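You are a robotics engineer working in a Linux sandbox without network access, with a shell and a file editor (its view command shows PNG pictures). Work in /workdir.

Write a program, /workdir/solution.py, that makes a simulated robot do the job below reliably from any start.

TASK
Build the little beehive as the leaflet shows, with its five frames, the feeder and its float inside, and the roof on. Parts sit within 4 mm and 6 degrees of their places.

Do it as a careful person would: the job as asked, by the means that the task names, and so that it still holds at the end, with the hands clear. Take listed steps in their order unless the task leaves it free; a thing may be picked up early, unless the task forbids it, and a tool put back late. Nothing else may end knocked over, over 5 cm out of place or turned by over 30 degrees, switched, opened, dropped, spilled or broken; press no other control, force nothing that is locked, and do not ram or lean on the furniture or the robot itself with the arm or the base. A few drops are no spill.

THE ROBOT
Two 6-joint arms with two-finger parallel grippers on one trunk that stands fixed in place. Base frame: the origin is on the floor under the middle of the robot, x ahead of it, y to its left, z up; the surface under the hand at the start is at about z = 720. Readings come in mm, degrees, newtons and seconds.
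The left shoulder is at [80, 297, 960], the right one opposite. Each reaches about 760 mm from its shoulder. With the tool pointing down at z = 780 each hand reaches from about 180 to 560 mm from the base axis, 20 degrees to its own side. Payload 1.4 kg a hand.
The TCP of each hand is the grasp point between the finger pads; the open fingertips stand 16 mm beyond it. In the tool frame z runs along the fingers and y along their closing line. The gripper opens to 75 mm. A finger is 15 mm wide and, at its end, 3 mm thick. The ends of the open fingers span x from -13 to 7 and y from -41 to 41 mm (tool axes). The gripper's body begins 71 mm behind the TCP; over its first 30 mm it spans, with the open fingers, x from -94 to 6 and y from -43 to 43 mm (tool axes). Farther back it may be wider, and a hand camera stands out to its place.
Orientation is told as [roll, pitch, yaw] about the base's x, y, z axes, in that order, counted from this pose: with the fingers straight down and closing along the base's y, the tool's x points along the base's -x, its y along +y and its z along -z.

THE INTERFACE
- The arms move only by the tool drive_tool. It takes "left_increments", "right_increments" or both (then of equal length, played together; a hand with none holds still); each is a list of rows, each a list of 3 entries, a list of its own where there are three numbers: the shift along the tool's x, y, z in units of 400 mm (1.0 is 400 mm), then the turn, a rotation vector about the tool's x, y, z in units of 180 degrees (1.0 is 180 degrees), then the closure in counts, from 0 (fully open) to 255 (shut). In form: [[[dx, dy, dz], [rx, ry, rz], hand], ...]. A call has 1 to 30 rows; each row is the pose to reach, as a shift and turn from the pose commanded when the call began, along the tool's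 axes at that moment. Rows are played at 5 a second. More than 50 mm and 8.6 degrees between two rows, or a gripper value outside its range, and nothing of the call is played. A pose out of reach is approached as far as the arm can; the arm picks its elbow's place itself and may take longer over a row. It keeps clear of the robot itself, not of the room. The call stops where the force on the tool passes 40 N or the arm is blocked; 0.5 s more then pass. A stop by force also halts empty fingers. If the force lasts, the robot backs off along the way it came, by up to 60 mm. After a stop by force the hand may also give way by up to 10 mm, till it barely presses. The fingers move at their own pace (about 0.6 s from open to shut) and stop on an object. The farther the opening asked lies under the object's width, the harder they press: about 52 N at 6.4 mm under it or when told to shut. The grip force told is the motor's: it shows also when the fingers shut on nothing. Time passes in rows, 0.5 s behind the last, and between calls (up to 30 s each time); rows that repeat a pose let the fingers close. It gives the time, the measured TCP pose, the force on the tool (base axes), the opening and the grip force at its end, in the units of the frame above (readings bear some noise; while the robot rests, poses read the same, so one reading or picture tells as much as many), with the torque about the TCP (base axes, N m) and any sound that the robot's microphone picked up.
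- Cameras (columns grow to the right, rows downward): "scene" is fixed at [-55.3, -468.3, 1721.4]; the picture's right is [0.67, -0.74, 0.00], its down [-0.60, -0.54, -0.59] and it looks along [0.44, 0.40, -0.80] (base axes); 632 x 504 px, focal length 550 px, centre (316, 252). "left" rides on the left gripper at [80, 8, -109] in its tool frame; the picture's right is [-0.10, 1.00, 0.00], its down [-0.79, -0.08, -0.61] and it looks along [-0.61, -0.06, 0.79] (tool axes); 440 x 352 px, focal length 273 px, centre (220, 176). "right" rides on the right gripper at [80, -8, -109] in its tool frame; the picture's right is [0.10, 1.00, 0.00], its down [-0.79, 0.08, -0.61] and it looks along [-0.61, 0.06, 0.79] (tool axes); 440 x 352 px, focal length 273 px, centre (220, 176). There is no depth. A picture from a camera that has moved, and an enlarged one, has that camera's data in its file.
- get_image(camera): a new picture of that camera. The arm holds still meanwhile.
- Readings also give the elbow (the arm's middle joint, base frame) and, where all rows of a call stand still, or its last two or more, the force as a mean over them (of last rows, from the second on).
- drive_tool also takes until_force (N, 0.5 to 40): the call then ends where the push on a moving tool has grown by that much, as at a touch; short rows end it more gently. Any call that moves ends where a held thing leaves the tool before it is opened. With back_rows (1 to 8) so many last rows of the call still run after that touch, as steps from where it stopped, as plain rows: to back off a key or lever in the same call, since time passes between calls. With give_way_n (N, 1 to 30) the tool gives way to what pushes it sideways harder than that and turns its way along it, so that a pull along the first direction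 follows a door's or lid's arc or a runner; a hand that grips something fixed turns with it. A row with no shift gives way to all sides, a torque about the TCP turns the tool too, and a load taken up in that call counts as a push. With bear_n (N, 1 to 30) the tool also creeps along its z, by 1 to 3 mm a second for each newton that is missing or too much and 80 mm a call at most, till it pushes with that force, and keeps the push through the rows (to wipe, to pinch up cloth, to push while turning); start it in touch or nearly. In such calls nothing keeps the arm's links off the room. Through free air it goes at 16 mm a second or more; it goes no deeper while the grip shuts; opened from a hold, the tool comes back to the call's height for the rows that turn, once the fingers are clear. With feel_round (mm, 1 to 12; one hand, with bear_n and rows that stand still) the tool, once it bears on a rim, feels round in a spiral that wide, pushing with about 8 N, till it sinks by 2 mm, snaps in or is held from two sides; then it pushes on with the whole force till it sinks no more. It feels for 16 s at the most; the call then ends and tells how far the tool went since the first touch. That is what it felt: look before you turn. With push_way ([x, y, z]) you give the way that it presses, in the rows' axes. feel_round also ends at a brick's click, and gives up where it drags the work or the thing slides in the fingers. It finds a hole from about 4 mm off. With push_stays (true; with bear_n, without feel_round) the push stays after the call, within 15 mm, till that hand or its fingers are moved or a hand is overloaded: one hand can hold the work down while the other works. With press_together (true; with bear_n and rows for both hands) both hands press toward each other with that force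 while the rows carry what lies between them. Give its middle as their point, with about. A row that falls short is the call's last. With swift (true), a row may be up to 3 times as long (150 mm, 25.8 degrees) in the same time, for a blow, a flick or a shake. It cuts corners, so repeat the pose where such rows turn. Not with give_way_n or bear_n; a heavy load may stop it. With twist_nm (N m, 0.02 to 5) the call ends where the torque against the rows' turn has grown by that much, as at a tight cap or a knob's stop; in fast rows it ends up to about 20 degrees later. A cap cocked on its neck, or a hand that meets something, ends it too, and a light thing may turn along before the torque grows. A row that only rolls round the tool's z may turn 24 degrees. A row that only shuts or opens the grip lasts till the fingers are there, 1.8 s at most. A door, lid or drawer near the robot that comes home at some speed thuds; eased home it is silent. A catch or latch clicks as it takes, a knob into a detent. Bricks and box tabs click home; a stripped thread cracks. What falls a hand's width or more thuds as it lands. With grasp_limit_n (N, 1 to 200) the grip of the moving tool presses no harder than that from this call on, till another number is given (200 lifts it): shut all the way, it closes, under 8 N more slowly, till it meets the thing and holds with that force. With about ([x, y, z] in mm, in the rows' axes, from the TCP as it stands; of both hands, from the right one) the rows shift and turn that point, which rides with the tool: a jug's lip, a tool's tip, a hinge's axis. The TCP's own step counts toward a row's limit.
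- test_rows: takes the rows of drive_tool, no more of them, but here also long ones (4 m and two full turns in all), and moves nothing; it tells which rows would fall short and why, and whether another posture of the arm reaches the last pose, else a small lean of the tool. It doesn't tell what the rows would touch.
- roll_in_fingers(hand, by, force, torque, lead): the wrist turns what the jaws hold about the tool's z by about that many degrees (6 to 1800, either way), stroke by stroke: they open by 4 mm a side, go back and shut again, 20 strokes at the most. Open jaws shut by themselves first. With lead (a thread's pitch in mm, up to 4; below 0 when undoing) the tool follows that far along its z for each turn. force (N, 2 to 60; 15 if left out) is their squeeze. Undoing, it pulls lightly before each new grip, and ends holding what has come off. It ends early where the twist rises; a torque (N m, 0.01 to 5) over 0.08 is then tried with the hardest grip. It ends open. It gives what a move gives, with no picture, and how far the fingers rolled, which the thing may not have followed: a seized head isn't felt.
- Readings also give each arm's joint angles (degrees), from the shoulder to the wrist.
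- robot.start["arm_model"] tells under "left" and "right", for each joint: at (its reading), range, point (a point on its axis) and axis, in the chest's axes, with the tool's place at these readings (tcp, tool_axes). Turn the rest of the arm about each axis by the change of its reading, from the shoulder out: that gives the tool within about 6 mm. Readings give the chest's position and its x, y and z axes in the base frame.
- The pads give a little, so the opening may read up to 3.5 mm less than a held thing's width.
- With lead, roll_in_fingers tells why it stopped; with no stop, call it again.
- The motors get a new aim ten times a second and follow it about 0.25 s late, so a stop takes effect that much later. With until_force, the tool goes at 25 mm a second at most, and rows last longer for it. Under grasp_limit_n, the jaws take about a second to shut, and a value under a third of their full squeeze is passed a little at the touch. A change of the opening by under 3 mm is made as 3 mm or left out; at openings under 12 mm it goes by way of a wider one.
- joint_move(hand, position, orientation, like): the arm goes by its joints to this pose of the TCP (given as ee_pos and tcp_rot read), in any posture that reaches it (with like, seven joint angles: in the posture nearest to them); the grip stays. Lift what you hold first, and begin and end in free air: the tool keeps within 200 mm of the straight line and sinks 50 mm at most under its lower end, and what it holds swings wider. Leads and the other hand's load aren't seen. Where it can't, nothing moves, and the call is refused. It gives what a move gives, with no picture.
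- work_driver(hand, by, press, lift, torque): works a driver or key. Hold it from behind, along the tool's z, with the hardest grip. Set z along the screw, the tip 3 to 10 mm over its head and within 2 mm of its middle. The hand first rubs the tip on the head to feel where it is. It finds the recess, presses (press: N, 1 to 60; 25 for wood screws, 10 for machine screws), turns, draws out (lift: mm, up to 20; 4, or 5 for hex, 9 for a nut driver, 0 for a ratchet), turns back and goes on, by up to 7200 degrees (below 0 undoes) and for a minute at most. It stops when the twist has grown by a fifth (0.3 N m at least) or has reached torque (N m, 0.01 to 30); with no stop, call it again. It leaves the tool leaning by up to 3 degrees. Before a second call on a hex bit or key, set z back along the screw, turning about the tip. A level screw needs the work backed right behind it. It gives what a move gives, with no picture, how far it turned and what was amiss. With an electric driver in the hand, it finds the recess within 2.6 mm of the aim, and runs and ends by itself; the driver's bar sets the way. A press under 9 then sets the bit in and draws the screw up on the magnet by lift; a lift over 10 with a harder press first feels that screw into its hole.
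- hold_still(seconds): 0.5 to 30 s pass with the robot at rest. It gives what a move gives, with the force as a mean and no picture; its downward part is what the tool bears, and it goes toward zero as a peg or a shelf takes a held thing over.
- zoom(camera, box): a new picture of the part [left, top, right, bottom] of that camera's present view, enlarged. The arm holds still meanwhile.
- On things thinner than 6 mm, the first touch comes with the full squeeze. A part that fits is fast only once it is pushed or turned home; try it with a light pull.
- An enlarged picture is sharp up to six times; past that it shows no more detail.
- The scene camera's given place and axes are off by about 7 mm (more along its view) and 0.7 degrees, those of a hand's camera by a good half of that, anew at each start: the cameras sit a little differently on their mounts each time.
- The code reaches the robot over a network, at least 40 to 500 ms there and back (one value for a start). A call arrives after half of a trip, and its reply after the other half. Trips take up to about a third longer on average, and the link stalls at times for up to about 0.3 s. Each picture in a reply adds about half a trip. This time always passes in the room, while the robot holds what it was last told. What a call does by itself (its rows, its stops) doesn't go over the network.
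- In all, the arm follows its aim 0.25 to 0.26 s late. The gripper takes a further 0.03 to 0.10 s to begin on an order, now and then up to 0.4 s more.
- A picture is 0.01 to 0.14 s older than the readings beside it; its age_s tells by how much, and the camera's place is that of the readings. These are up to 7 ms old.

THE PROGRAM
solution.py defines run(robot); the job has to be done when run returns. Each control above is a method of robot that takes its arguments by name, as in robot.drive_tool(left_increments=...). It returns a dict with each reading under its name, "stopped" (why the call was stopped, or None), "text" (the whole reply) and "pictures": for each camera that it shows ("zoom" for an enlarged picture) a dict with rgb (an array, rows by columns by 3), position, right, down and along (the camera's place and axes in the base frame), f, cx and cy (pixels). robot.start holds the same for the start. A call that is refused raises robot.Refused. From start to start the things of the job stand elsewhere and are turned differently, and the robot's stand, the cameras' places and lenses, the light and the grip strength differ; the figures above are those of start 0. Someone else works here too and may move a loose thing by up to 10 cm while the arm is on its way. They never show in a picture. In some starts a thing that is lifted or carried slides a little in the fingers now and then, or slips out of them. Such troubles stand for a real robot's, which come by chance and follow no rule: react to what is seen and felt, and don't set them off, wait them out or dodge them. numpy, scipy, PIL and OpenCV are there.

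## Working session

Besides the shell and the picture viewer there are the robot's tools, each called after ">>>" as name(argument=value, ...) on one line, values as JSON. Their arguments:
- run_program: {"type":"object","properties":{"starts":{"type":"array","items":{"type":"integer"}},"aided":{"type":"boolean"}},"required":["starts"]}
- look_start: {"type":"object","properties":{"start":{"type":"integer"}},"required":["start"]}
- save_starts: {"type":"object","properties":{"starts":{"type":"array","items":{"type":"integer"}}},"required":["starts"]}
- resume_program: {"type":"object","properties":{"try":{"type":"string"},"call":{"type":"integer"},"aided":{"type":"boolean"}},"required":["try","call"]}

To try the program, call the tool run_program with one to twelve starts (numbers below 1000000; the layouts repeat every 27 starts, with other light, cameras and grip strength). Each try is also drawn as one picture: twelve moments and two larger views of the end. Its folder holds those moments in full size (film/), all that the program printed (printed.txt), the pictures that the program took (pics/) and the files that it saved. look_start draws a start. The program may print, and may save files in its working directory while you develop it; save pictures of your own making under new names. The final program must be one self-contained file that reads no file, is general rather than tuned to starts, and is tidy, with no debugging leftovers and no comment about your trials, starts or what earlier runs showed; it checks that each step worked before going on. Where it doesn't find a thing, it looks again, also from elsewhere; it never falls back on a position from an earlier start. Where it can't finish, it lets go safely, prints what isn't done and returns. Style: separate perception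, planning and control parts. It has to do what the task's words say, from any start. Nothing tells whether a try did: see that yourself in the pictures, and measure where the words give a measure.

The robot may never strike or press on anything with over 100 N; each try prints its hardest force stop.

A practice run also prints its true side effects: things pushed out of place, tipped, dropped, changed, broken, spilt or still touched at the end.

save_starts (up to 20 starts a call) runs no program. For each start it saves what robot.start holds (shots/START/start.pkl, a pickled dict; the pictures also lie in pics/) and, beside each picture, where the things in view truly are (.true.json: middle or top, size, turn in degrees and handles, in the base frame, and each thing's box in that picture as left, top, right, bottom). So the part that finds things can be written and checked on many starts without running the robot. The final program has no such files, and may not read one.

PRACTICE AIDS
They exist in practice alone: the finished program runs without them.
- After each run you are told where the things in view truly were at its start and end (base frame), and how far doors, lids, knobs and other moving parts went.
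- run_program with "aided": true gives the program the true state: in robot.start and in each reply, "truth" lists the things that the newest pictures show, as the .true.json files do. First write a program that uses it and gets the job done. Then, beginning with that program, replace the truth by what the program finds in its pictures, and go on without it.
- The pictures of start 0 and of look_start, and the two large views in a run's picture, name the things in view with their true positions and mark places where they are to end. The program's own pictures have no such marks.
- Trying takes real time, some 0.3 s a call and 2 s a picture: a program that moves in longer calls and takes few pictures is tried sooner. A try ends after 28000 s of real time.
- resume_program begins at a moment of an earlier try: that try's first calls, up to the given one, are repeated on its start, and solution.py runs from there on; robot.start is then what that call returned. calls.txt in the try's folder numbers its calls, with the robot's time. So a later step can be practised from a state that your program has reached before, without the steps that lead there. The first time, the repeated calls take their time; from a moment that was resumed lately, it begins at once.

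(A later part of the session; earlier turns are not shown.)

>>> run_program(starts=[1059,1060,1061,1062,1063,1064,1065,1066,1067,1068,1069,1070])

```text
start 1059: the program ran to its end; ended at 1128 s after 733 calls; force stops 0; side effects: none; picture: runs/073_start1059/film.png
truly, at the start (base frame, mm): hive floor middle [373.0, 181.0, 785.0], turned -91.0 degrees; hive end wall middle [375.0, 580.0, 785.0], turned -90.0 degrees; hive end wall middle [375.0, 543.0, 785.0], turned -90.0 degrees; hive front wall middle [375.0, 499.0, 785.0], turned 0.0 degrees; hive back wall middle [375.0, 446.0, 785.0], turned 0.0 degrees; notched runner middle [375.0, 403.0, 743.0], turned 0.0 degrees; notched runner middle [375.0, 370.0, 743.0], turned 0.0 degrees; comb frame middle [405.0, 28.0, 774.0], turned -90.0 degrees; comb frame middle [405.0, -12.0, 774.0], turned -90.0 degrees; comb frame middle [405.0, -52.0, 774.0], turned -90.0 degrees; comb frame middle [405.0, -92.0, 774.0], turned -90.0 degrees; comb frame middle [405.0, -132.0, 774.0], turned -90.0 degrees; syrup feeder middle [405.0, -172.0, 774.0], turned -90.0 degrees; feeder float middle [211.0, -1.0, 726.0], turned 29.0 degrees; entrance block middle [187.0, 105.0, 735.0], turned 57.0 degrees; crown board middle [370.0, 747.0, 734.0], turned 31.0 degrees
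truly, at the end (base frame, mm): hive floor middle [320.0, 217.0, 785.0], turned -141.0 degrees; hive end wall middle [251.0, 135.0, 792.0], turned -141.0 degrees; hive back wall middle [377.0, 149.0, 792.0], turned -141.0 degrees; crown board middle [332.0, 202.0, 859.0], turned -141.0 degrees; feed hole cork middle [332.0, 201.0, 858.0], turned 7.0 degrees; hive roof middle [334.0, 203.0, 867.0], turned 39.0 degrees
the end wall 2 has slipped out of the fingers
the hive is built; mm from their places: end wall 1: 0.9, end wall 2: 0.6, back wall: 1.3, front wall: 0.6, entrance block: 1.4, runner 1: 1.7, runner 2: 0.9, frame 1: 1.6, frame 2: 0.7, frame 3: 0.8, frame 4: 0.2, frame 5: 1.2, feeder: 1.2, float: 1.7, crown board: 1.0, cork: 1.6, roof: 2.1

start 1060: the program ran to its end; ended at 1427 s after 830 calls; force stops 0; side effects: none; picture: runs/073_start1060/film.png
truly, at the start (base frame, mm): hive floor middle [465.0, -10.0, 785.0], turned 178.0 degrees; hive end wall middle [475.0, 380.0, 785.0], turned -90.0 degrees; hive end wall middle [475.0, 343.0, 785.0], turned -90.0 degrees; hive front wall middle [475.0, 299.0, 785.0], turned 0.0 degrees; hive back wall middle [475.0, 246.0, 785.0], turned 0.0 degrees; notched runner middle [475.0, 203.0, 743.0], turned 0.0 degrees; notched runner middle [475.0, 170.0, 743.0], turned 0.0 degrees; comb frame middle [505.0, -172.0, 774.0], turned -90.0 degrees; comb frame middle [505.0, -212.0, 774.0], turned -90.0 degrees; comb frame middle [505.0, -252.0, 774.0], turned -90.0 degrees; comb frame middle [505.0, -292.0, 774.0], turned -90.0 degrees; comb frame middle [505.0, -332.0, 774.0], turned -90.0 degrees; syrup feeder middle [505.0, -372.0, 774.0], turned -90.0 degrees; feeder float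 middle [285.0, 4.0, 726.0], turned -7.0 degrees; entrance block middle [296.0, 374.0, 735.0], turned 107.0 degrees; crown board middle [500.0, 566.0, 734.0], turned -52.0 degrees
truly, at the end (base frame, mm): hive floor middle [332.0, 20.0, 785.0], turned -171.0 degrees; hive end wall middle [230.0, -17.0, 792.0], turned -171.0 degrees; hive back wall middle [347.0, -67.0, 792.0], turned -171.0 degrees; comb frame middle [321.0, -1.0, 794.0], turned 8.0 degrees; crown board middle [335.0, 1.0, 859.0], turned -171.0 degrees; hive roof middle [335.0, 2.0, 867.0], turned -171.0 degrees
the float has slipped out of the fingers
the hive is built; mm from their places: end wall 1: 0.8, end wall 2: 1.3, back wall: 1.0, front wall: 1.0, entrance block: 1.3, runner 1: 0.7, runner 2: 0.9, frame 1: 2.7, frame 2: 2.3, frame 3: 2.1, frame 4: 1.2, frame 5: 1.2, feeder: 1.2, float: 1.7, crown board: 0.3, cork: 0.4, roof: 1.0

start 1061: the program ran to its end; ended at 1318 s after 912 calls; force stops 0; side effects: none; picture: runs/073_start1061/film.png
truly, at the start (base frame, mm): hive floor middle [400.0, 49.0, 785.0], turned -100.0 degrees; hive end wall middle [375.0, 430.0, 785.0], turned -90.0 degrees; hive end wall middle [375.0, 393.0, 785.0], turned -90.0 degrees; hive front wall middle [375.0, 349.0, 785.0], turned 0.0 degrees; hive back wall middle [375.0, 296.0, 785.0], turned 0.0 degrees; notched runner middle [375.0, 253.0, 743.0], turned 0.0 degrees; notched runner middle [375.0, 220.0, 743.0], turned 0.0 degrees; comb frame middle [405.0, -122.0, 774.0], turned -90.0 degrees; comb frame middle [405.0, -162.0, 774.0], turned -90.0 degrees; comb frame middle [405.0, -202.0, 774.0], turned -90.0 degrees; comb frame middle [405.0, -242.0, 774.0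], turned -90.0 degrees; comb frame middle [405.0, -282.0, 774.0], turned -90.0 degrees; syrup feeder middle [405.0, -322.0, 774.0], turned -90.0 degrees; feeder float middle [215.0, -296.0, 726.0], turned -119.0 degrees; entrance block middle [187.0, 229.0, 735.0], turned 114.0 degrees; crown board middle [373.0, 632.0, 734.0], turned 35.0 degrees
truly, at the end (base frame, mm): hive floor middle [387.0, 50.0, 785.0], turned -99.0 degrees; hive end wall middle [390.0, -58.0, 792.0], turned -99.0 degrees; hive front wall middle [338.0, 58.0, 792.0], turned 81.0 degrees; entrance block middle [320.0, 61.0, 750.0], turned 81.0 degrees; crown board middle [406.0, 46.0, 859.0], turned -100.0 degrees; feed hole cork middle [406.0, 46.0, 858.0], turned 18.0 degrees; hive roof middle [405.0, 47.0, 867.0], turned -100.0 degrees
the hive is built; mm from their places: end wall 1: 1.8, end wall 2: 0.4, back wall: 0.2, front wall: 0.3, entrance block: 1.0, runner 1: 0.6, runner 2: 0.4, frame 1: 1.5, frame 2: 0.8, frame 3: 2.4, frame 4: 1.1, frame 5: 2.2, feeder: 1.9, float: 1.6, crown board: 1.0, cork: 1.5, roof: 1.1

start 1062: the program ran to its end; ended at 1095 s after 862 calls; force stops 0; side effects: none; picture: runs/073_start1062/film.png
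truly, at the start (base frame, mm): hive floor middle [514.0, 162.0, 785.0], turned 105.0 degrees; hive end wall middle [475.0, 530.0, 785.0], turned -90.0 degrees; hive end wall middle [475.0, 493.0, 785.0], turned -90.0 degrees; hive front wall middle [475.0, 450.0, 785.0], turned 0.0 degrees; hive back wall middle [475.0, 397.0, 785.0], turned 0.0 degrees; notched runner middle [475.0, 353.0, 743.0], turned 0.0 degrees; notched runner middle [475.0, 320.0, 743.0], turned 0.0 degrees; comb frame middle [505.0, -22.0, 774.0], turned -90.0 degrees; comb frame middle [505.0, -62.0, 774.0], turned -90.0 degrees; comb frame middle [505.0, -102.0, 774.0], turned -90.0 degrees; comb frame middle [505.0, -142.0, 774.0], turned -90.0 degrees; comb frame middle [505.0, -182.0, 774.0], turned -90.0 degrees; syrup feeder middle [505.0, -222.0, 774.0], turned -90.0 degrees; feeder float middle [333.0, 31.0, 726.0], turned -28.0 degrees; entrance block middle [321.0, 479.0, 735.0], turned -152.0 degrees; crown board middle [414.0, 715.0, 734.0], turned 37.0 degrees
truly, at the end (base frame, mm): hive floor middle [373.0, 139.0, 785.0], turned -94.0 degrees; hive end wall middle [401.0, 244.0, 792.0], turned -94.0 degrees; hive front wall middle [323.0, 142.0, 792.0], turned 86.0 degrees; entrance block middle [305.0, 144.0, 750.0], turned 86.0 degrees; crown board middle [392.0, 138.0, 859.0], turned 86.0 degrees; feed hole cork middle [393.0, 138.0, 858.0], turned 118.0 degrees; hive roof middle [393.0, 137.0, 867.0], turned 86.0 degrees
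the hive is built; mm from their places: end wall 1: 0.5, end wall 2: 1.4, back wall: 0.8, front wall: 0.6, entrance block: 1.6, runner 1: 0.6, runner 2: 0.9, frame 1: 1.5, frame 2: 1.6, frame 3: 1.4, frame 4: 1.5, frame 5: 0.9, feeder: 1.2, float: 1.5, crown board: 0.9, cork: 1.3, roof: 1.3

start 1063: the program ran to its end; ended at 1398 s after 869 calls; force stops 0; side effects: none; picture: runs/073_start1063/film.png
truly, at the start (base frame, mm): hive floor middle [520.0, 43.0, 785.0], turned -83.0 degrees; hive end wall middle [525.0, 430.0, 785.0], turned -90.0 degrees; hive end wall middle [525.0, 393.0, 785.0], turned -90.0 degrees; hive front wall middle [525.0, 349.0, 785.0], turned 0.0 degrees; hive back wall middle [525.0, 296.0, 785.0], turned 0.0 degrees; notched runner middle [525.0, 253.0, 743.0], turned 0.0 degrees; notched runner middle [525.0, 220.0, 743.0], turned 0.0 degrees; comb frame middle [555.0, -122.0, 774.0], turned -90.0 degrees; comb frame middle [555.0, -162.0, 774.0], turned -90.0 degrees; comb frame middle [555.0, -202.0, 774.0], turned -90.0 degrees; comb frame middle [555.0, -242.0, 774.0], turned -90.0 degrees; comb frame middle [555.0, -282.0, 774.0], turned -90.0 degrees; syrup feeder middle [555.0, -322.0, 774.0], turned -90.0 degrees; feeder float middle [335.0, -220.0, 726.0], turned -25.0 degrees; entrance block middle [321.0, 324.0, 735.0], turned 87.0 degrees; crown board middle [456.0, 598.0, 734.0], turned 8.0 degrees
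truly, at the end (base frame, mm): hive floor middle [403.0, 24.0, 785.0], turned -172.0 degrees; hive front wall middle [398.0, 74.0, 792.0], turned 8.0 degrees; crown board middle [407.0, 5.0, 859.0], turned -172.0 degrees; feed hole cork middle [407.0, 5.0, 858.0], turned 83.0 degrees; hive roof middle [407.0, 5.0, 867.0], turned 8.0 degrees
the fingers didn't shut on the float
the hive is built; mm from their places: end wall 1: 1.9, end wall 2: 0.6, back wall: 0.5, front wall: 1.3, entrance block: 1.3, runner 1: 0.6, runner 2: 1.1, frame 1: 1.4, frame 2: 0.6, frame 3: 1.0, frame 4: 0.6, frame 5: 1.7, feeder: 0.7, float: 1.5, crown board: 1.1, cork: 1.5, roof: 0.9

start 1064: the program ran to its end; ended at 1193 s after 919 calls; force stops 0; side effects: none; picture: runs/073_start1064/film.png
truly, at the start (base frame, mm): hive floor middle [451.0, 100.0, 785.0], turned -95.0 degrees; hive end wall middle [475.0, 480.0, 785.0], turned -90.0 degrees; hive end wall middle [475.0, 443.0, 785.0], turned -90.0 degrees; hive front wall middle [475.0, 399.0, 785.0], turned 0.0 degrees; hive back wall middle [475.0, 346.0, 785.0], turned 0.0 degrees; notched runner middle [475.0, 303.0, 743.0], turned 0.0 degrees; notched runner middle [475.0, 270.0, 743.0], turned 0.0 degrees; comb frame middle [505.0, -72.0, 774.0], turned -90.0 degrees; comb frame middle [505.0, -112.0, 774.0], turned -90.0 degrees; comb frame middle [505.0, -152.0, 774.0], turned -90.0 degrees; comb frame middle [505.0, -192.0, 774.0], turned -90.0 degrees; comb frame middle [505.0, -232.0, 774.0], turned -90.0 degrees; syrup feeder middle [505.0, -272.0, 774.0], turned -90.0 degrees; feeder float middle [378.0, -124.0, 726.0], turned -169.0 degrees; entrance block middle [276.0, 157.0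, 735.0], turned 50.0 degrees; crown board middle [458.0, 654.0, 734.0], turned 38.0 degrees
truly, at the end (base frame, mm): hive floor middle [352.0, 81.0, 785.0], turned -105.0 degrees; hive end wall middle [344.0, -27.0, 792.0], turned -105.0 degrees; hive front wall middle [303.0, 93.0, 792.0], turned 75.0 degrees; entrance block middle [286.0, 99.0, 750.0], turned -105.0 degrees; crown board middle [371.0, 76.0, 859.0], turned -105.0 degrees; feed hole cork middle [372.0, 76.0, 858.0], turned 56.0 degrees; hive roof middle [372.0, 75.0, 867.0], turned -105.0 degrees
the floor has been moved
the hive is built; mm from their places: end wall 1: 1.1, end wall 2: 1.3, back wall: 0.7, front wall: 2.6, entrance block: 1.3, runner 1: 1.5, runner 2: 2.3, frame 1: 2.2, frame 2: 1.0, frame 3: 2.1, frame 4: 1.1, frame 5: 0.3, feeder: 0.4, float: 1.1, crown board: 1.4, cork: 2.0, roof: 1.8

start 1065: the program ran to its end; ended at 1098 s after 847 calls; force stops 0; side effects: none; picture: runs/073_start1065/film.png
truly, at the start (base frame, mm): hive floor middle [371.0, 152.0, 785.0], turned -18.0 degrees; hive end wall middle [425.0, 530.0, 785.0], turned -90.0 degrees; hive end wall middle [425.0, 493.0, 785.0], turned -90.0 degrees; hive front wall middle [425.0, 450.0, 785.0], turned 0.0 degrees; hive back wall middle [425.0, 397.0, 785.0], turned 0.0 degrees; notched runner middle [425.0, 353.0, 743.0], turned 0.0 degrees; notched runner middle [425.0, 320.0, 743.0], turned 0.0 degrees; comb frame middle [455.0, -22.0, 774.0], turned -90.0 degrees; comb frame middle [455.0, -62.0, 774.0], turned -90.0 degrees; comb frame middle [455.0, -102.0, 774.0], turned -90.0 degrees; comb frame middle [455.0, -142.0, 774.0], turned -90.0 degrees; comb frame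 middle [455.0, -182.0, 774.0], turned -90.0 degrees; syrup feeder middle [455.0, -222.0, 774.0], turned -90.0 degrees; feeder float middle [319.0, -146.0, 726.0], turned -91.0 degrees; entrance block middle [255.0, 539.0, 735.0], turned 88.0 degrees; crown board middle [414.0, 719.0, 734.0], turned 64.0 degrees
truly, at the end (base frame, mm): hive floor middle [326.0, 172.0, 785.0], turned -149.0 degrees; hive front wall middle [301.0, 216.0, 792.0], turned 31.0 degrees; entrance block middle [291.0, 230.0, 750.0], turned 31.0 degrees; crown board middle [336.0, 156.0, 859.0], turned -149.0 degrees; feed hole cork middle [336.0, 156.0, 858.0], turned 31.0 degrees; hive roof middle [337.0, 156.0, 867.0], turned 31.0 degrees
the floor has been moved
the front wall has slipped out of the fingers
the frame 3 has caught on something
the hive is built; mm from their places: end wall 1: 0.6, end wall 2: 0.6, back wall: 1.2, front wall: 1.2, entrance block: 1.5, runner 1: 1.6, runner 2: 1.5, frame 1: 2.8, frame 2: 2.1, frame 3: 2.5, frame 4: 2.4, frame 5: 2.4, feeder: 1.1, float: 1.3, crown board: 0.7, cork: 0.4, roof: 0.9

start 1066: the program ran to its end; ended at 1104 s after 860 calls; force stops 0; side effects: none; picture: runs/073_start1066/film.png
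truly, at the start (base frame, mm): hive floor middle [353.0, 139.0, 785.0], turned -88.0 degrees; hive end wall middle [375.0, 530.0, 785.0], turned -90.0 degrees; hive end wall middle [375.0, 493.0, 785.0], turned -90.0 degrees; hive front wall middle [375.0, 449.0, 785.0], turned 0.0 degrees; hive back wall middle [375.0, 396.0, 785.0], turned 0.0 degrees; notched runner middle [375.0, 353.0, 743.0], turned 0.0 degrees; notched runner middle [375.0, 320.0, 743.0], turned 0.0 degrees; comb frame middle [405.0, -22.0, 774.0], turned -90.0 degrees; comb frame middle [405.0, -62.0, 774.0], turned -90.0 degrees; comb frame middle [405.0, -102.0, 774.0], turned -90.0 degrees; comb frame middle [405.0, -142.0, 774.0], turned -90.0 degrees; comb frame middle [405.0, -182.0, 774.0], turned -90.0 degrees; syrup feeder middle [405.0, -222.0, 774.0], turned -90.0 degrees; feeder float middle [262.0, -97.0, 726.0], turned -138.0 degrees; entrance block middle [205.0, 145.0, 735.0], turned 99.0 degrees; crown board middle [331.0, 718.0, 734.0], turned 96.0 degrees
truly, at the end (base frame, mm): hive floor middle [371.0, 141.0, 785.0], turned -98.0 degrees; hive end wall middle [376.0, 33.0, 792.0], turned -98.0 degrees; hive front wall middle [322.0, 149.0, 792.0], turned 82.0 degrees; entrance block middle [304.0, 150.0, 750.0], turned -98.0 degrees; crown board middle [390.0, 138.0, 859.0], turned 82.0 degrees; feed hole cork middle [389.0, 138.0, 858.0], turned -19.0 degrees; hive roof middle [389.0, 139.0, 867.0], turned -98.0 degrees
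the entrance block stays 3.7 mm and 1.3 degrees from its place
the hive is built; mm from their places: end wall 1: 1.1, end wall 2: 0.6, back wall: 1.0, front wall: 0.8, entrance block: 1.6, runner 1: 0.9, runner 2: 0.7, frame 1: 0.7, frame 2: 1.0, frame 3: 0.8, frame 4: 1.3, frame 5: 1.4, feeder: 1.3, float: 1.8, crown board: 0.8, cork: 1.4, roof: 0.9

start 1067: the program ran to its end; ended at 1449 s after 883 calls; force stops 0; side effects: none; picture: runs/073_start1067/film.png
truly, at the start (base frame, mm): hive floor middle [460.0, 90.0, 785.0], turned -179.0 degrees; hive end wall middle [425.0, 480.0, 785.0], turned -90.0 degrees; hive end wall middle [425.0, 443.0, 785.0], turned -90.0 degrees; hive front wall middle [425.0, 399.0, 785.0], turned 0.0 degrees; hive back wall middle [425.0, 346.0, 785.0], turned 0.0 degrees; notched runner middle [425.0, 303.0, 743.0], turned 0.0 degrees; notched runner middle [425.0, 270.0, 743.0], turned 0.0 degrees; comb frame middle [455.0, -72.0, 774.0], turned -90.0 degrees; comb frame middle [455.0, -112.0, 774.0], turned -90.0 degrees; comb frame middle [455.0, -152.0, 774.0], turned -90.0 degrees; comb frame middle [455.0, -192.0, 774.0], turned -90.0 degrees; comb frame middle [455.0, -232.0, 774.0], turned -90.0 degrees; syrup feeder middle [455.0, -272.0, 774.0], turned -90.0 degrees; feeder float middle [255.0, -231.0, 726.0], turned -132.0 degrees; entrance block middle [241.0, 257.0, 735.0], turned -162.0 degrees; crown board middle [426.0, 672.0, 734.0], turned -127.0 degrees
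truly, at the end (base frame, mm): hive floor middle [295.0, 68.0, 785.0], turned 94.0 degrees; hive end wall middle [282.0, -39.0, 792.0], turned 94.0 degrees; hive end wall middle [267.0, 173.0, 792.0], turned 94.0 degrees; hive front wall middle [345.0, 72.0, 792.0], turned -86.0 degrees; hive back wall middle [207.0, 61.0, 792.0], turned 94.0 degrees; notched runner middle [339.0, 72.0, 828.0], turned -86.0 degrees; notched runner middle [213.0, 62.0, 828.0], turned -86.0 degrees; comb frame middle [280.0, -7.0, 794.0], turned 95.0 degrees; comb frame middle [278.0, 22.0, 794.0], turned 95.0 degrees; comb frame middle [275.0, 51.0, 794.0], turned -85.0 degrees; comb frame middle [274.0, 82.0, 794.0], turned -85.0 degrees; comb frame middle [454.0, -240.0, 776.0], turned -90.0 degrees; syrup feeder middle [455.0, -272.0, 774.0], turned -90.0 degrees; crown board middle [426.0, 672.0, 734.0], turned -127.0 degrees; hive roof middle [466.0, -467.0, 754.0], turned 112.0 degrees
the runner 1 has slipped out of the fingers
the frame 5 has slipped out of the fingers
no way to bring the frame 5 to its place
no way to bring the frame 5 to its place
no way to bring the frame 5 to its place
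no way to bring the frame 5 to its place
no way to bring the frame 5 to its place
no way to bring the frame 5 to its place
no way to bring the frame 5 to its place
giving up, the frame 5 isn't in its place; not done: frame 5, feeder, float, crown board, cork, roof

start 1068: the program ran to its end; ended at 1133 s after 843 calls; force stops 0; side effects: none; picture: runs/073_start1068/film.png
truly, at the start (base frame, mm): hive floor middle [291.0, 123.0, 785.0], turned -93.0 degrees; hive end wall middle [425.0, 480.0, 785.0], turned -90.0 degrees; hive end wall middle [425.0, 443.0, 785.0], turned -90.0 degrees; hive front wall middle [425.0, 399.0, 785.0], turned 0.0 degrees; hive back wall middle [425.0, 346.0, 785.0], turned 0.0 degrees; notched runner middle [425.0, 303.0, 743.0], turned 0.0 degrees; notched runner middle [425.0, 270.0, 743.0], turned 0.0 degrees; comb frame middle [455.0, -72.0, 774.0], turned -90.0 degrees; comb frame middle [455.0, -112.0, 774.0], turned -90.0 degrees; comb frame middle [455.0, -152.0, 774.0], turned -90.0 degrees; comb frame middle [455.0, -192.0, 774.0], turned -90.0 degrees; comb frame middle [455.0, -232.0, 774.0], turned -90.0 degrees; syrup feeder middle [455.0, -272.0, 774.0], turned -90.0 degrees; feeder float middle [327.0, -195.0, 726.0], turned 170.0 degrees; entrance block middle [245.0, 452.0, 735.0], turned -68.0 degrees; crown board middle [362.0, 660.0, 734.0], turned 105.0 degrees
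truly, at the end (base frame, mm): hive floor middle [333.0, 108.0, 785.0], turned -152.0 degrees; hive front wall middle [310.0, 153.0, 792.0], turned 28.0 degrees; comb frame middle [356.0, 100.0, 794.0], turned 28.0 degrees; entrance block middle [300.0, 169.0, 750.0], turned -152.0 degrees; crown board middle [344.0, 91.0, 859.0], turned 29.0 degrees; feed hole cork middle [344.0, 92.0, 858.0], turned 76.0 degrees; hive roof middle [344.0, 92.0, 867.0], turned 28.0 degrees
the hive is built; mm from their places: end wall 1: 1.2, end wall 2: 0.5, back wall: 0.5, front wall: 0.6, entrance block: 0.9, runner 1: 1.0, runner 2: 0.2, frame 1: 1.5, frame 2: 1.3, frame 3: 2.1, frame 4: 0.7, frame 5: 1.3, feeder: 0.8, float: 1.7, crown board: 1.3, cork: 2.0, roof: 1.9

start 1069: the program ran to its end; ended at 1523 s after 919 calls; force stops 0; side effects: none; picture: runs/073_start1069/film.png
truly, at the start (base frame, mm): hive floor middle [389.0, 43.0, 785.0], turned -95.0 degrees; hive end wall middle [425.0, 430.0, 785.0], turned -90.0 degrees; hive end wall middle [425.0, 393.0, 785.0], turned -90.0 degrees; hive front wall middle [425.0, 350.0, 785.0], turned 0.0 degrees; hive back wall middle [425.0, 297.0, 785.0], turned 0.0 degrees; notched runner middle [425.0, 253.0, 743.0], turned 0.0 degrees; notched runner middle [425.0, 220.0, 743.0], turned 0.0 degrees; comb frame middle [455.0, -122.0, 774.0], turned -90.0 degrees; comb frame middle [455.0, -162.0, 774.0], turned -90.0 degrees; comb frame middle [455.0, -202.0, 774.0], turned -90.0 degrees; comb frame middle [455.0, -242.0, 774.0], turned -90.0 degrees; comb frame middle [455.0, -282.0, 774.0], turned -90.0 degrees; syrup feeder middle [455.0, -322.0, 774.0], turned -90.0 degrees;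 feeder float middle [256.0, -247.0, 726.0], turned -3.0 degrees; entrance block middle [250.0, 227.0, 735.0], turned -117.0 degrees; crown board middle [437.0, 613.0, 734.0], turned 0.0 degrees
truly, at the end (base frame, mm): hive floor middle [349.0, 60.0, 785.0], turned -104.0 degrees; hive front wall middle [300.0, 72.0, 792.0], turned 76.0 degrees; entrance block middle [283.0, 77.0, 750.0], turned -104.0 degrees; hive roof middle [368.0, 56.0, 867.0], turned -103.0 degrees
the runner 1 has slipped out of the fingers
the cork has slipped out of the fingers
the fingers didn't shut on the cork
the hive is built; mm from their places: end wall 1: 1.5, end wall 2: 1.2, back wall: 0.6, front wall: 0.6, entrance block: 1.7, runner 1: 1.3, runner 2: 0.5, frame 1: 1.0, frame 2: 1.5, frame 3: 1.1, frame 4: 1.1, frame 5: 0.9, feeder: 1.3, float: 1.7, crown board: 1.0, cork: 0.5, roof: 1.7

start 1070: the program ran to its end; ended at 1353 s after 832 calls; force stops 0; side effects: none; picture: runs/073_start1070/film.png
truly, at the start (base frame, mm): hive floor middle [434.0, 8.0, 785.0], turned -90.0 degrees; hive end wall middle [425.0, 380.0, 785.0], turned -90.0 degrees; hive end wall middle [425.0, 343.0, 785.0], turned -90.0 degrees; hive front wall middle [425.0, 299.0, 785.0], turned 0.0 degrees; hive back wall middle [425.0, 246.0, 785.0], turned 0.0 degrees; notched runner middle [425.0, 203.0, 743.0], turned 0.0 degrees; notched runner middle [425.0, 170.0, 743.0], turned 0.0 degrees; comb frame middle [455.0, -172.0, 774.0], turned -90.0 degrees; comb frame middle [455.0, -212.0, 774.0], turned -90.0 degrees; comb frame middle [455.0, -252.0, 774.0], turned -90.0 degrees; comb frame middle [455.0, -292.0, 774.0], turned -90.0 degrees; comb frame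 middle [455.0, -332.0, 774.0], turned -90.0 degrees; syrup feeder middle [455.0, -372.0, 774.0], turned -90.0 degrees; feeder float middle [214.0, -72.0, 726.0], turned -163.0 degrees; entrance block middle [245.0, 167.0, 735.0], turned 132.0 degrees; crown board middle [290.0, 530.0, 734.0], turned 96.0 degrees
truly, at the end (base frame, mm): hive floor middle [354.0, 13.0, 785.0], turned 19.0 degrees; hive end wall middle [248.0, -5.0, 792.0], turned -161.0 degrees; hive front wall middle [370.0, -35.0, 792.0], turned -161.0 degrees; comb frame middle [362.0, 37.0, 794.0], turned 18.0 degrees; entrance block middle [378.0, -54.0, 750.0], turned 19.0 degrees; crown board middle [348.0, 32.0, 859.0], turned 19.0 degrees; hive roof middle [349.0, 33.0, 867.0], turned 19.0 degrees
the hive is built; mm from their places: end wall 1: 0.9, end wall 2: 0.8, back wall: 1.3, front wall: 1.3, entrance block: 0.8, runner 1: 1.7, runner 2: 1.9, frame 1: 2.4, frame 2: 0.6, frame 3: 0.7, frame 4: 1.5, frame 5: 1.3, feeder: 0.4, float: 1.3, crown board: 1.1, cork: 2.4, roof: 2.8
```

```bash
cd /workdir && cmp solution.py bak/built_072.py && cat runs/073_start1067/printed.txt && ls runs/073_start1067 runs/073_start1067/film && tail -60 runs/073_start1067/calls.txt | cut -c1-160
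```

```text
the runner 1 has slipped out of the fingers
the frame 5 has slipped out of the fingers
no way to bring the frame 5 to its place
no way to bring the frame 5 to its place
no way to bring the frame 5 to its place
no way to bring the frame 5 to its place
no way to bring the frame 5 to its place
no way to bring the frame 5 to its place
no way to bring the frame 5 to its place
giving up, the frame 5 isn't in its place; not done: frame 5, feeder, float, crown board, cork, roof
runs/073_start1067:
calls.txt
film
film.png
pics
printed.txt
solution.py

runs/073_start1067/film:
00_0s.png
01_41s.png
02_79s.png
03_146s.png
04_199s.png
05_352s.png
06_486s.png
07_708s.png
08_829s.png
09_1025s.png
10_1212s.png
11_1449s.png
824 1362.1 s drive_tool
825 1363.5 s drive_tool
826 1365.0 s drive_tool
827 1366.5 s drive_tool
828 1368.0 s drive_tool
829 1369.5 s drive_tool
830 1371.0 s drive_tool
831 1372.5 s drive_tool
832 1374.0 s drive_tool
833 1375.5 s drive_tool
834 1377.0 s drive_tool
835 1378.5 s drive_tool
836 1380.0 s drive_tool
837 1381.5 s drive_tool
838 1383.0 s drive_tool
839 1384.5 s drive_tool
840 1386.0 s drive_tool
841 1387.5 s drive_tool
842 1389.0 s drive_tool
843 1390.5 s drive_tool
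844 1392.1 s drive_tool
845 1393.6 s drive_tool
846 1394.7 s drive_tool
847 1395.8 s drive_tool
848 1397.5 s drive_tool
849 1399.1 s drive_tool
850 1399.5 s get_image
851 1406.9 s drive_tool
852 1409.5 s drive_tool
853 1409.9 s get_image
854 1411.5 s drive_tool
855 1413.4 s drive_tool
856 1413.8 s get_image
857 1415.7 s drive_tool
858 1416.1 s get_image
859 1418.0 s drive_tool
860 1419.7 s drive_tool
861 1420.8 s drive_tool
862 1422.2 s drive_tool
863 1423.7 s drive_tool
864 1425.3 s drive_tool
865 1426.5 s drive_tool
866 1427.7 s drive_tool
867 1428.9 s drive_tool
868 1430.2 s drive_tool
869 1431.3 s drive_tool
870 1432.3 s drive_tool
871 1433.4 s drive_tool
872 1435.1 s drive_tool
873 1436.8 s drive_tool
874 1437.2 s get_image
875 1437.8 s zoom
876 1438.4 s zoom
877 1438.9 s zoom
878 1440.1 s zoom
879 1440.6 s zoom
880 1441.1 s zoom
881 1443.6 s drive_tool
882 1447.1 s drive_tool
883 1448.5 s drive_tool
```

View /workdir/runs/073_start1067/film.png

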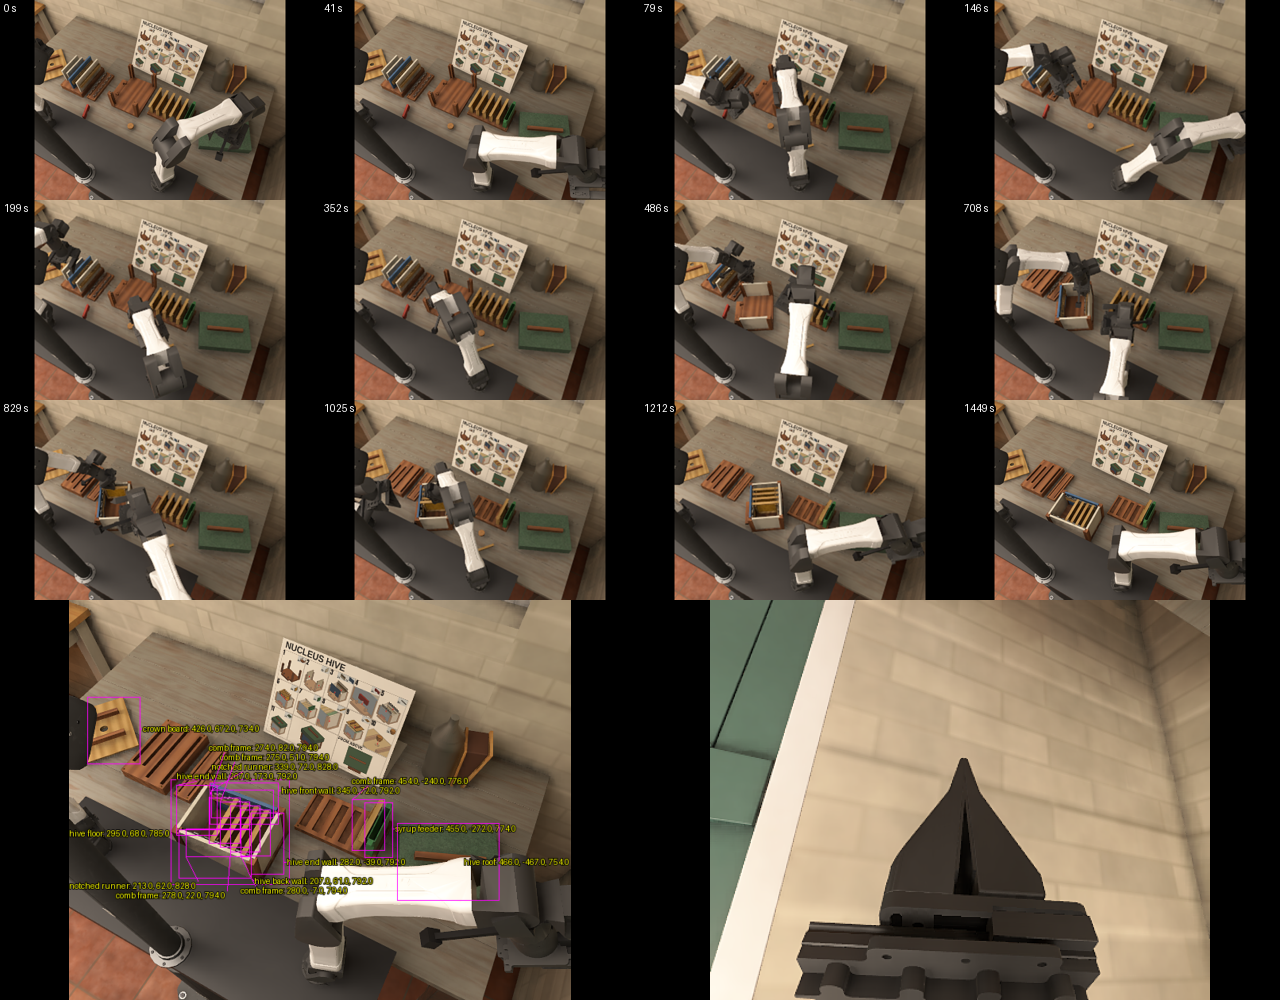

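```bash
cd /workdir && cat dev/endm.py | head -60; cat dev/chk3.py | head -40; ls src; wc -l src/*; ls runs/073_start1067/pics | tail -60
```

```text
"endm.py: stdin lines 'start: truly at the end ...' -> parts in the floor's frame"
import sys,re,numpy as np
for line in sys.stdin:
    if not line.strip(): continue
    st=line.split()[0]
    P=[(n.strip(),np.array([float(x),float(y),float(z)]),float(t)) for n,x,y,z,t in re.findall(r'([a-z ]+) middle \[([-\d.]+), ([-\d.]+), ([-\d.]+)\], turned ([-\d.]+)',line)]
    f=[p for p in P if 'floor' in p[0]][0];a=np.radians(f[2]);R=np.array([[np.cos(a),-np.sin(a)],[np.sin(a),np.cos(a)]])
    out=[]
    for n,p,t in P:
        if 'floor' in n: continue
        d=R.T@(p[:2]-f[1][:2])-[0,19.3]
        dt=(t-f[2]+90)%180-90
        out.append('%s (%.1f %.1f %d%s)'%(n.replace('hive ','').replace('feed hole ','').replace('comb ','').replace('entrance ',''),d[0],d[1],p[2],'' if 'cork' in n else ' %+d°'%dt))
    print(st,'; '.join(out))
"chk3.py RUN [starts]: the view down into the feeder after the float was let go, brightened"
import sys,glob,cv2,numpy as np,json
def feats(p):
    im=cv2.resize(cv2.imread(p),(220,176),interpolation=cv2.INTER_AREA)
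    h=cv2.cvtColor(im,cv2.COLOR_BGR2HSV).astype(int);H,S,V=h[...,0],h[...,1],h[...,2]
    y=((H>=14)&(H<=26)&(S>85)&(V>100))
    g=((H>45)&(H<80)&(S>110)&(V>15))
    dark=cv2.dilate(g.astype(np.uint8),np.ones((9,9))).astype(bool)&(V<60)
    return y.mean(),g.mean(),dark.mean(),g
tiles=[]
for d in sorted(glob.glob('/workdir/runs/%03d_*'%int(sys.argv[1])),key=lambda d:int(d.split('start')[-1])):
    st=d.split('start')[-1]
    if sys.argv[2:] and st not in sys.argv[2:]: continue
    P=[p for p in sorted(glob.glob(d+'/pics/*.png'),key=lambda p:int(p.split('/')[-1].split('_')[0]))[-170:] if 'scene' not in p]
    F=[feats(p) for p in P]
    board=[k for k in range(len(P)-3) if sum(F[j][0]>.25 and F[j][1]<.01 for j in range(k,k+4))>=3]
    last=board[-1]
    b0=min(k for k in board if k>last-70)
    cand=sorted(range(max(0,b0-11),b0),key=lambda k:-F[k][2])[:2]
    for k in sorted(cand):
        p=P[k];im=cv2.imread(p);ys,xs=np.nonzero(F[k][3])
        c=(np.median(xs)*im.shape[1]/220,np.median(ys)*im.shape[0]/176) if len(xs) else (220,176)
        im=cv2.getRectSubPix(im,(260,260),c)
        t=cv2.resize((255*(im/255.)**.5).astype(np.uint8),(300,300),interpolation=cv2.INTER_CUBIC);s=st+' '+p.split('/')[-1][:-4];cv2.putText(t,s,(3,14),0,.5,(255,255,255),2);cv2.putText(t,s,(3,14),0,.5,(0,0,200),1);tiles.append(t)
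while len(tiles)%6: tiles.append(tiles[0]*0)
cv2.imwrite('/workdir/v/a.png',np.vstack([np.hstack(tiles[k:k+6]) for k in range(0,len(tiles),6)]))
__pycache__
m1_base.py
m2_shapes.py
m3_belief.py
m4_track.py
m5_search.py
m5b_fallen.py
m6_plan.py
m7_steps.py
m8_site.py
m8b_rescue.py
m9_hand.py
ma_scout.py
mb_handle.py
mc_build.py
      0 src/__pycache__
    165 src/m1_base.py
    231 src/m2_shapes.py
    271 src/m3_belief.py
    290 src/m4_track.py
    289 src/m5_search.py
    180 src/m5b_fallen.py
    195 src/m6_plan.py
    236 src/m7_steps.py
    249 src/m8_site.py
    126 src/m8b_rescue.py
    163 src/m9_hand.py
    155 src/ma_scout.py
    322 src/mb_handle.py
    482 src/mc_build.py
   3354 total
809_left.json
809_left.png
833_left.json
833_left.png
834_zoom.json
834_zoom.png
835_zoom.json
835_zoom.png
836_zoom.json
836_zoom.png
837_zoom.json
837_zoom.png
838_zoom.json
838_zoom.png
839_zoom.json
839_zoom.png
841_left.json
841_left.png
844_left.json
844_left.png
860_left.json
860_left.png
861_zoom.json
861_zoom.png
862_zoom.json
862_zoom.png
863_zoom.json
863_zoom.png
864_zoom.json
864_zoom.png
865_zoom.json
865_zoom.png
866_zoom.json
866_zoom.png
869_left.json
869_left.png
872_left.json
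872_left.png
907_left.json
907_left.png
910_left.json
910_left.png
913_left.json
913_left.png
916_left.json
916_left.png
932_left.json
932_left.png
933_zoom.json
933_zoom.png
934_zoom.json
934_zoom.png
935_zoom.json
935_zoom.png
936_zoom.json
936_zoom.png
937_zoom.json
937_zoom.png
938_zoom.json
938_zoom.pngwc: src/__pycache__: Is a directory
```

```bash
cd /workdir && grep -n "^def \|^class \|    def " solution.py | sed -n 1,400p
```

```text
26:def other_side(side):
30:def step(twist):
37:def step_within(twist, limits):
41:def twist_of(T):
49:def shift(x=0.0, y=0.0, z=0.0):
55:def turn(axis, degrees):
66:def inv(T):
73:def moved(T, points):
77:def adjoint(T):
86:def gap(A, B):
92:def between(A, B, mm, degrees):
100:def yaw_of(T):
104:def on_table(x, y, yaw=0.0):
111:def lifted(T, height):
118:def pose_from_reading(position, rpy):
131:def link_poses(base, angles):
139:def tool_at(side, angles):
143:def joint_angles(side, tool):
163:def slack(angles):
196:class Shape:
199:    def __init__(self, boxes, lines=None):
210:    def _enclose(self, points):
216:    def _line(a, b):
222:    def _box_edges(self):
234:    def distance(self, points):
239:    def boxed(self, T):
244:class Toppled(Shape):
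247:    def __init__(self, former, tilt, yaw=0):
255:    def distance(self, points):
258:    def boxed(self, T):
262:def block(half_x, half_y, z, material):
266:def mirrored(boxes, axes):
273:def ring(radius, z, sides=24):
278:def moved_ring(radius, z, sides):
282:def disc(radius, z, material):
291:def floor_boxes():
301:def long_wall_boxes(material):
308:def runner_boxes():
368:def finger_thickness(height):
372:def finger_shape(sign):
395:def hand_shapes(tool, opening):
405:def spread(mm, degrees):
410:class Node:
413:    def __init__(self, name, shape, parent, local, index):
418:    def pose(self):
422:    def middle(self):
426:    def corners(self):
430:    def line(self):
434:    def jacobian(self, size):
440:class ArmModel:
450:    def __init__(self, belief, side, reading, mount):
459:    def refresh(self):
465:    def _levers(self, angles):
472:    def _true_angles(self, tools):
475:    def command_for(self, tool):
482:    def slack(self, tools):
487:    def jacobian(self, size):
493:    def shapes(self):
497:class PastCamera:
500:    def __init__(self, arm):
503:    def _node(self):
510:    def pose(self):
513:    def jacobian(self, size):
517:def camera_pose(picture):
524:def tool_reading(reply, side):
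528:class Belief:
531:    def __init__(self, start):
549:    def _pin(self, nodes):
554:    def add_states(self, deviations):
560:    def add_node(self, name, shape, parent, local, deviations):
564:    def known(self):
567:    def in_racks(self):
570:    def family(self, thing):
574:    def put(self, thing, parent, local, deviations):
580:    def lose(self, thing, fallen=False):
584:    def reframe(self, thing, shape, T):
590:    def loosen(self, node, deviations, frame=np.eye(4)):
595:    def loosen_alike(self, things, deviation):
602:    def attach(self, thing, parent):
609:    def correct(self, change):
616:    def snapshot(self):
620:    def restore(self, snapshot):
628:    def arm_moved(self, side, readings, opening, slow, jolt):
646:    def relative(self, thing, other):
650:    def observe(self, thing, other, expected, deviations, frame=np.eye(4)):
660:    def doubt(self, thing, other):
666:    def robot_shapes(self):
676:def colour_features(rgb):
681:def sample(image, uv):
687:def cast(shapes, origin, rays):
711:class Picture:
714:    def __init__(self, camera, rgb, focal, centre, table_colour, robot):
720:    def shrunk(self, factor):
725:    def colours(self, uv):
728:    def project(self, points):
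733:    def inside(self, uv, margin=0):
736:    def rays(self, uv):
740:    def cast(self, shapes, uv):
743:    def pixels(self, spacing, low=(0, 0), high=None):
748:def colour_misfit(colours, material, side):
760:def likeness(colours, material):
768:class Edges:
773:    def __init__(self, picture, things, shapes):
786:    def keep(self, mask):
791:    def _samples(self, k, thing):
802:    def _find_candidates(self):
822:    def gradient(self):
829:    def match(self, expected, window):
836:class View:
841:    def __init__(self, belief, picture, things, widest):
853:    def pull(self, twists, trust):
861:    def tally(self, twists, count):
867:class Fit:
870:    def __init__(self, belief, pictures, ignored=()):
891:    def _filled(self, picture, j):
907:    def _vagueness(self, picture):
918:    def _round(self, pictures, widest):
938:    def seen(self, things, pictures=slice(None)):
944:    def evidence(self, things):
949:    def shows(self, things):
953:    def denies(self, things):
965:def table_colour(picture):
979:def within_work(spots):
983:class Search:
986:    def __init__(self, picture, group, known):
1008:    def _spot(self, uv):
1013:    def seeds(self, material, count):
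1026:    def _pose(self, spot, yaw):
1029:    def compare(self, spot, yaw, leeway):
1043:        def total(image, mask):
1056:    def best_near(self, spot, yaws):
1075:def surrounds(thing, margin):
1080:class Eyes:
1086:    def __init__(self, robot, belief):
1093:    def picture_from(self, name, data):
1097:    def take(self, name, around=None):
1109:    def _fit(self, pictures):
1119:    def loosen(self, thing, share):
1126:    def _fit_moved(self, pictures, thing, before, local):
1134:    def explain(self, pictures, shaky=()):
1153:    def settle_front(self, picture, thing):
1165:    def choose(self, pictures, thing, guesses, least=0.42):
1183:    def review(self, pictures):
1197:    def measure_platform(self):
1204:    def look(self, name, shaky=()):
1207:    def _try_pose(self, picture, thing, pose):
1215:    def _guesses(self, picture, thing, shape):
1225:    def find(self, picture, thing):
1250:def posed(poses, points):
1255:class Standpoint:
1258:    def __init__(self, camera):
1262:    def jacobian(size):
1266:class Aspects:
1271:    def __init__(self, shape):
1288:class Clues:
1293:    def __init__(self, picture, known, near):
1300:        def widened(image, mm):
1303:        def blurred(image, mm):
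1314:    def _lines(colours):
1319:    def _read(self, images, layers, uv, depth):
1324:    def support(self, aspects, poses, blur):
1335:class Tumble:
1340:    def __init__(self, belief, thing, pictures, backdrop):
1353:    def _rested(self, poses):
1361:    def _seeds(self, count):
1371:    def _shaken(self, poses, size):
1379:    def _scores(self, poses, blur):
1382:    def _climb(self, poses, blur, rounds, tries, kept):
1394:    def _guesses(self):
1404:    def find(self, eyes, likely):
1429:def surface_points(shape, spacing):
1443:def hand_points(opening):
1447:def clearance(points, shapes, most=40.0):
1461:def joint_way(side, start, goal):
1468:def highest(arm, tool, height):
1474:def tucked(side, pan, roll=0.0):
1484:def surroundings(belief):
1494:class Space:
1499:    def __init__(self, belief, side, opening, load=None, grasp=None, ignore=()):
1508:    def points(self, tool):
1512:    def room(self, tool, most=40.0):
1519:    def alone(self):
1524:    def _is_clear(self, way, margin):
1531:    def _tucked_near(self, tool):
1535:    def _detours(self, start, goal, persistent):
1551:    def route(self, start, goal, persistent=False):
1561:def viewpoints(belief, side, target, distance, elevation, bearing=None):
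1582:def arm_shapes(side, tool, opening):
1588:def room_for(side, way, thing, grasp):
1593:class Stage:
1598:    def __init__(self, belief, side, thing, grasp, poses, opening):
1604:    def vagueness(self, eye):
1624:class Grips:
1632:    def __init__(self, width, opening, spots, offsets=(0,), yaws=(0, 180), leans=(-20, -10, 0, 8, 16, 24, 32, 40),
1644:    def back(self, tool, distance):
1648:class Step:
1657:    def __init__(self, name, grips, place, stroke, rims, guides=(), leeway=(0, 0), entry=None, spins=(0, 180), within=3.3, loose=(0, 0, 0)):
1663:    def fitting(self):
1670:def leaflet():
1717:def tight_grips(z, offsets):
1740:def turning_grips(width, x, z, roll, yaws=(0, 180), turns=(0, -25, 25)):
1756:def slack_over(arm, tools, rise):
1761:def slack_at(arm, entries, grasps, stroke, up=UP):
1766:def ease(slack):
1771:def grasps_at_hand(belief, thing, grips, gone=()):
1785:def rough_grips(belief, thing, gone=()):
1790:def within_reach(belief, thing):
1796:class Transfer:
1799:    def __init__(self, side, grips, grip, sidestep=np.eye(4), target=0, way=()):
1804:def repeats(failed, side, tool):
1809:def sidestep_for(belief, thing):
1820:def way_off(tool):
1826:def has_room(belief, side, thing, grips, goal, sway):
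1834:def plan_transfer(belief, thing, grips, targets, target_costs, stroke, failed, suits=lambda target: True, up=UP):
1868:def ground_distance(points, thing):
1876:def bench_limits(belief):
1882:def room_to_ends(belief, outlines):
1888:def bystanders(belief, but):
1892:class Sites:
1900:    def __init__(self, belief, shunned):
1918:    def _ways(self, staying):
1931:    def _leaves_room(self, thing, grips, chosen):
1942:    def _ease_of_placing(self, step, side, chosen):
1963:    def _strains(self, step, gone):
1985:    def choose(self, steps):
2006:def plan_slide(belief, path):
2031:def plan_pull(belief, board):
2048:def free_spots(belief, thing, path, yaws):
2063:def spots_aside(belief, step, path):
2077:def plan_turn(belief, thing, failed):
2089:    def turn_from(local):
2110:def edge_spots(z, spacing, roll=0):
2114:def end_spots(x, heights):
2118:def face_spots(places, tips, z, faces=(-1, 1)):
2136:def rescue_grips(kind, hold, margin, room):
2147:class Slot:
2150:    def __init__(self, belief, thing):
2157:    def slack(self, side, grasps):
2161:    def seat_for(self, side, grasp, width):
2167:    def merits(self, side, grasps, width):
2174:def meeting_poses(shape):
2183:def plan_meeting(slot, giver, grasp, width, grips, merits):
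2203:def plan_hand_over(slot, giver, grasp, width):
2210:def plan_rescue(slot, failed):
2235:class Trouble(Exception):
2239:class NoWay(Trouble):
2243:class Blocked(NoWay):
2247:class Lost(Trouble):
2251:class Dropped(Trouble):
2255:class Hand:
2261:    def __init__(self, robot, belief, side):
2268:    def pose(self):
2272:    def opening(self):
2276:    def has_dropped(self):
2279:    def space(self):
2282:    def _play(self, commands, slow, jolt, **options):
2306:    def _commands(self, legs):
2314:    def move(self, *legs, jolt=0.0, **options):
2318:    def lower(self, tool):
2324:    def learn(self, share):
2330:    def grip(self, opening, *legs):
2338:    def bear(self, force, feel=None):
2347:    def rise(self, height):
2351:    def drag(self, tools):
2373:    def travel(self, goal):
2398:def bearing_from(side, target):
2402:class Scout:
2406:    def __init__(self, belief, eyes, hands):
2411:    def park(self, side):
2415:    def _go_to_first(self, side, tools, keep_off=()):
2432:    def turn_to(self, side, target, distance, elevation, bearing=None):
2436:    def _take(self, camera):
2444:    def search(self, camera, wanted):
2452:    def confirm(self, thing, side=None, elevation=60, aside=0):
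2468:    def locate(self, wanted):
2488:    def _keep(self, camera, around=None):
2495:    def trace(self, thing, likely):
2512:    def survey(self):
2526:    def watch(self, side, stage, keep_off):
2551:class Moved(Trouble):
2555:class Missed(Trouble):
2559:class Jammed(Trouble):
2563:class Berth:
2569:    def __init__(self, base, entry, stroke, rims=(), rests=True):
2572:    def above(self, height):
2575:    def heights(self, thing):
2580:class Handler:
2581:    def __init__(self, belief, eyes, scout):
2587:    def pictures(self, hand, thing, thorough=False):
2592:    def look(self, hand, berth, unrest=0.0, thorough=False):
2599:    def seek(self, hand, root, picture):
2609:    def shows_or_seek(self, hand, root, picture):
2616:    def sight(self, hand, thing):
2635:    def clear_for(self, side, keep_off, stage=None):
2650:    def travel(self, hand, goal):
2660:    def reach(self, hand, thing, tool, grips):
2682:    def grasp(self, hand, thing, tool, grips):
2689:    def hold(self, hand, thing, plan):
2698:    def take(self, hand, thing, plan):
2705:    def hand_over(self, giver, taker, slot):
2724:    def let_go(self, hand, parent, leeway, aside=np.eye(4)):
2734:    def align(self, hand, berth, height, tolerance, height_tolerance=2.2):
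2748:    def pass_rim(self, hand, berth, rim, tolerance):
2762:    def seat(self, hand, berth):
2776:    def hover(self, hand, berth):
2793:    def set_down(self, hand, berth):
2814:    def stand(self, thing, pose, doubt):
2818:    def set_on_bench(self, hand, spot, leeway):
2829:    def lay_down(self, hand):
2836:    def refind(self, hand, thing, guesses, dark=False):
2863:class Builder:
2864:    def __init__(self, robot):
2878:    def target(self, step, pose):
2893:    def offset(self, step):
2904:    def unsettle(self, share):
2912:    def plan(self, step):
2920:    def take(self, thing, plan, stage=None):
2936:    def right_block(self, hand):
2940:        def at(y, z):
2949:    def lean(self, step, cameras, in_doubt):
2959:    def right_runner(self, step, laden):
2976:    def creep(self, step):
2981:    def centre_guides(self, hand, step, berth):
2995:    def check_place(self, hand, step, released):
3005:    def install(self, step):
3034:    def is_easy(self, step, slack=6):
3038:    def would_be_easy(self, step, spot, site):
3048:    def pull_nearer(self, board):
3062:    def set_aside(self, step, path):
3079:    def slide(self, step, path):
3101:    def prepare(self, steps):
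3121:    def look_again(self, hand, thing):
3130:    def stand_up(self, thing):
3149:    def put_back(self, hand):
3172:    def trace(self, thing):
3186:    def rescue(self, thing):
3208:    def find_dropped(self, hand):
3239:    def recover(self):
3269:    def do(self, step):
3301:    def build(self):
3306:    def leave(self):
3318:def run(robot):
```

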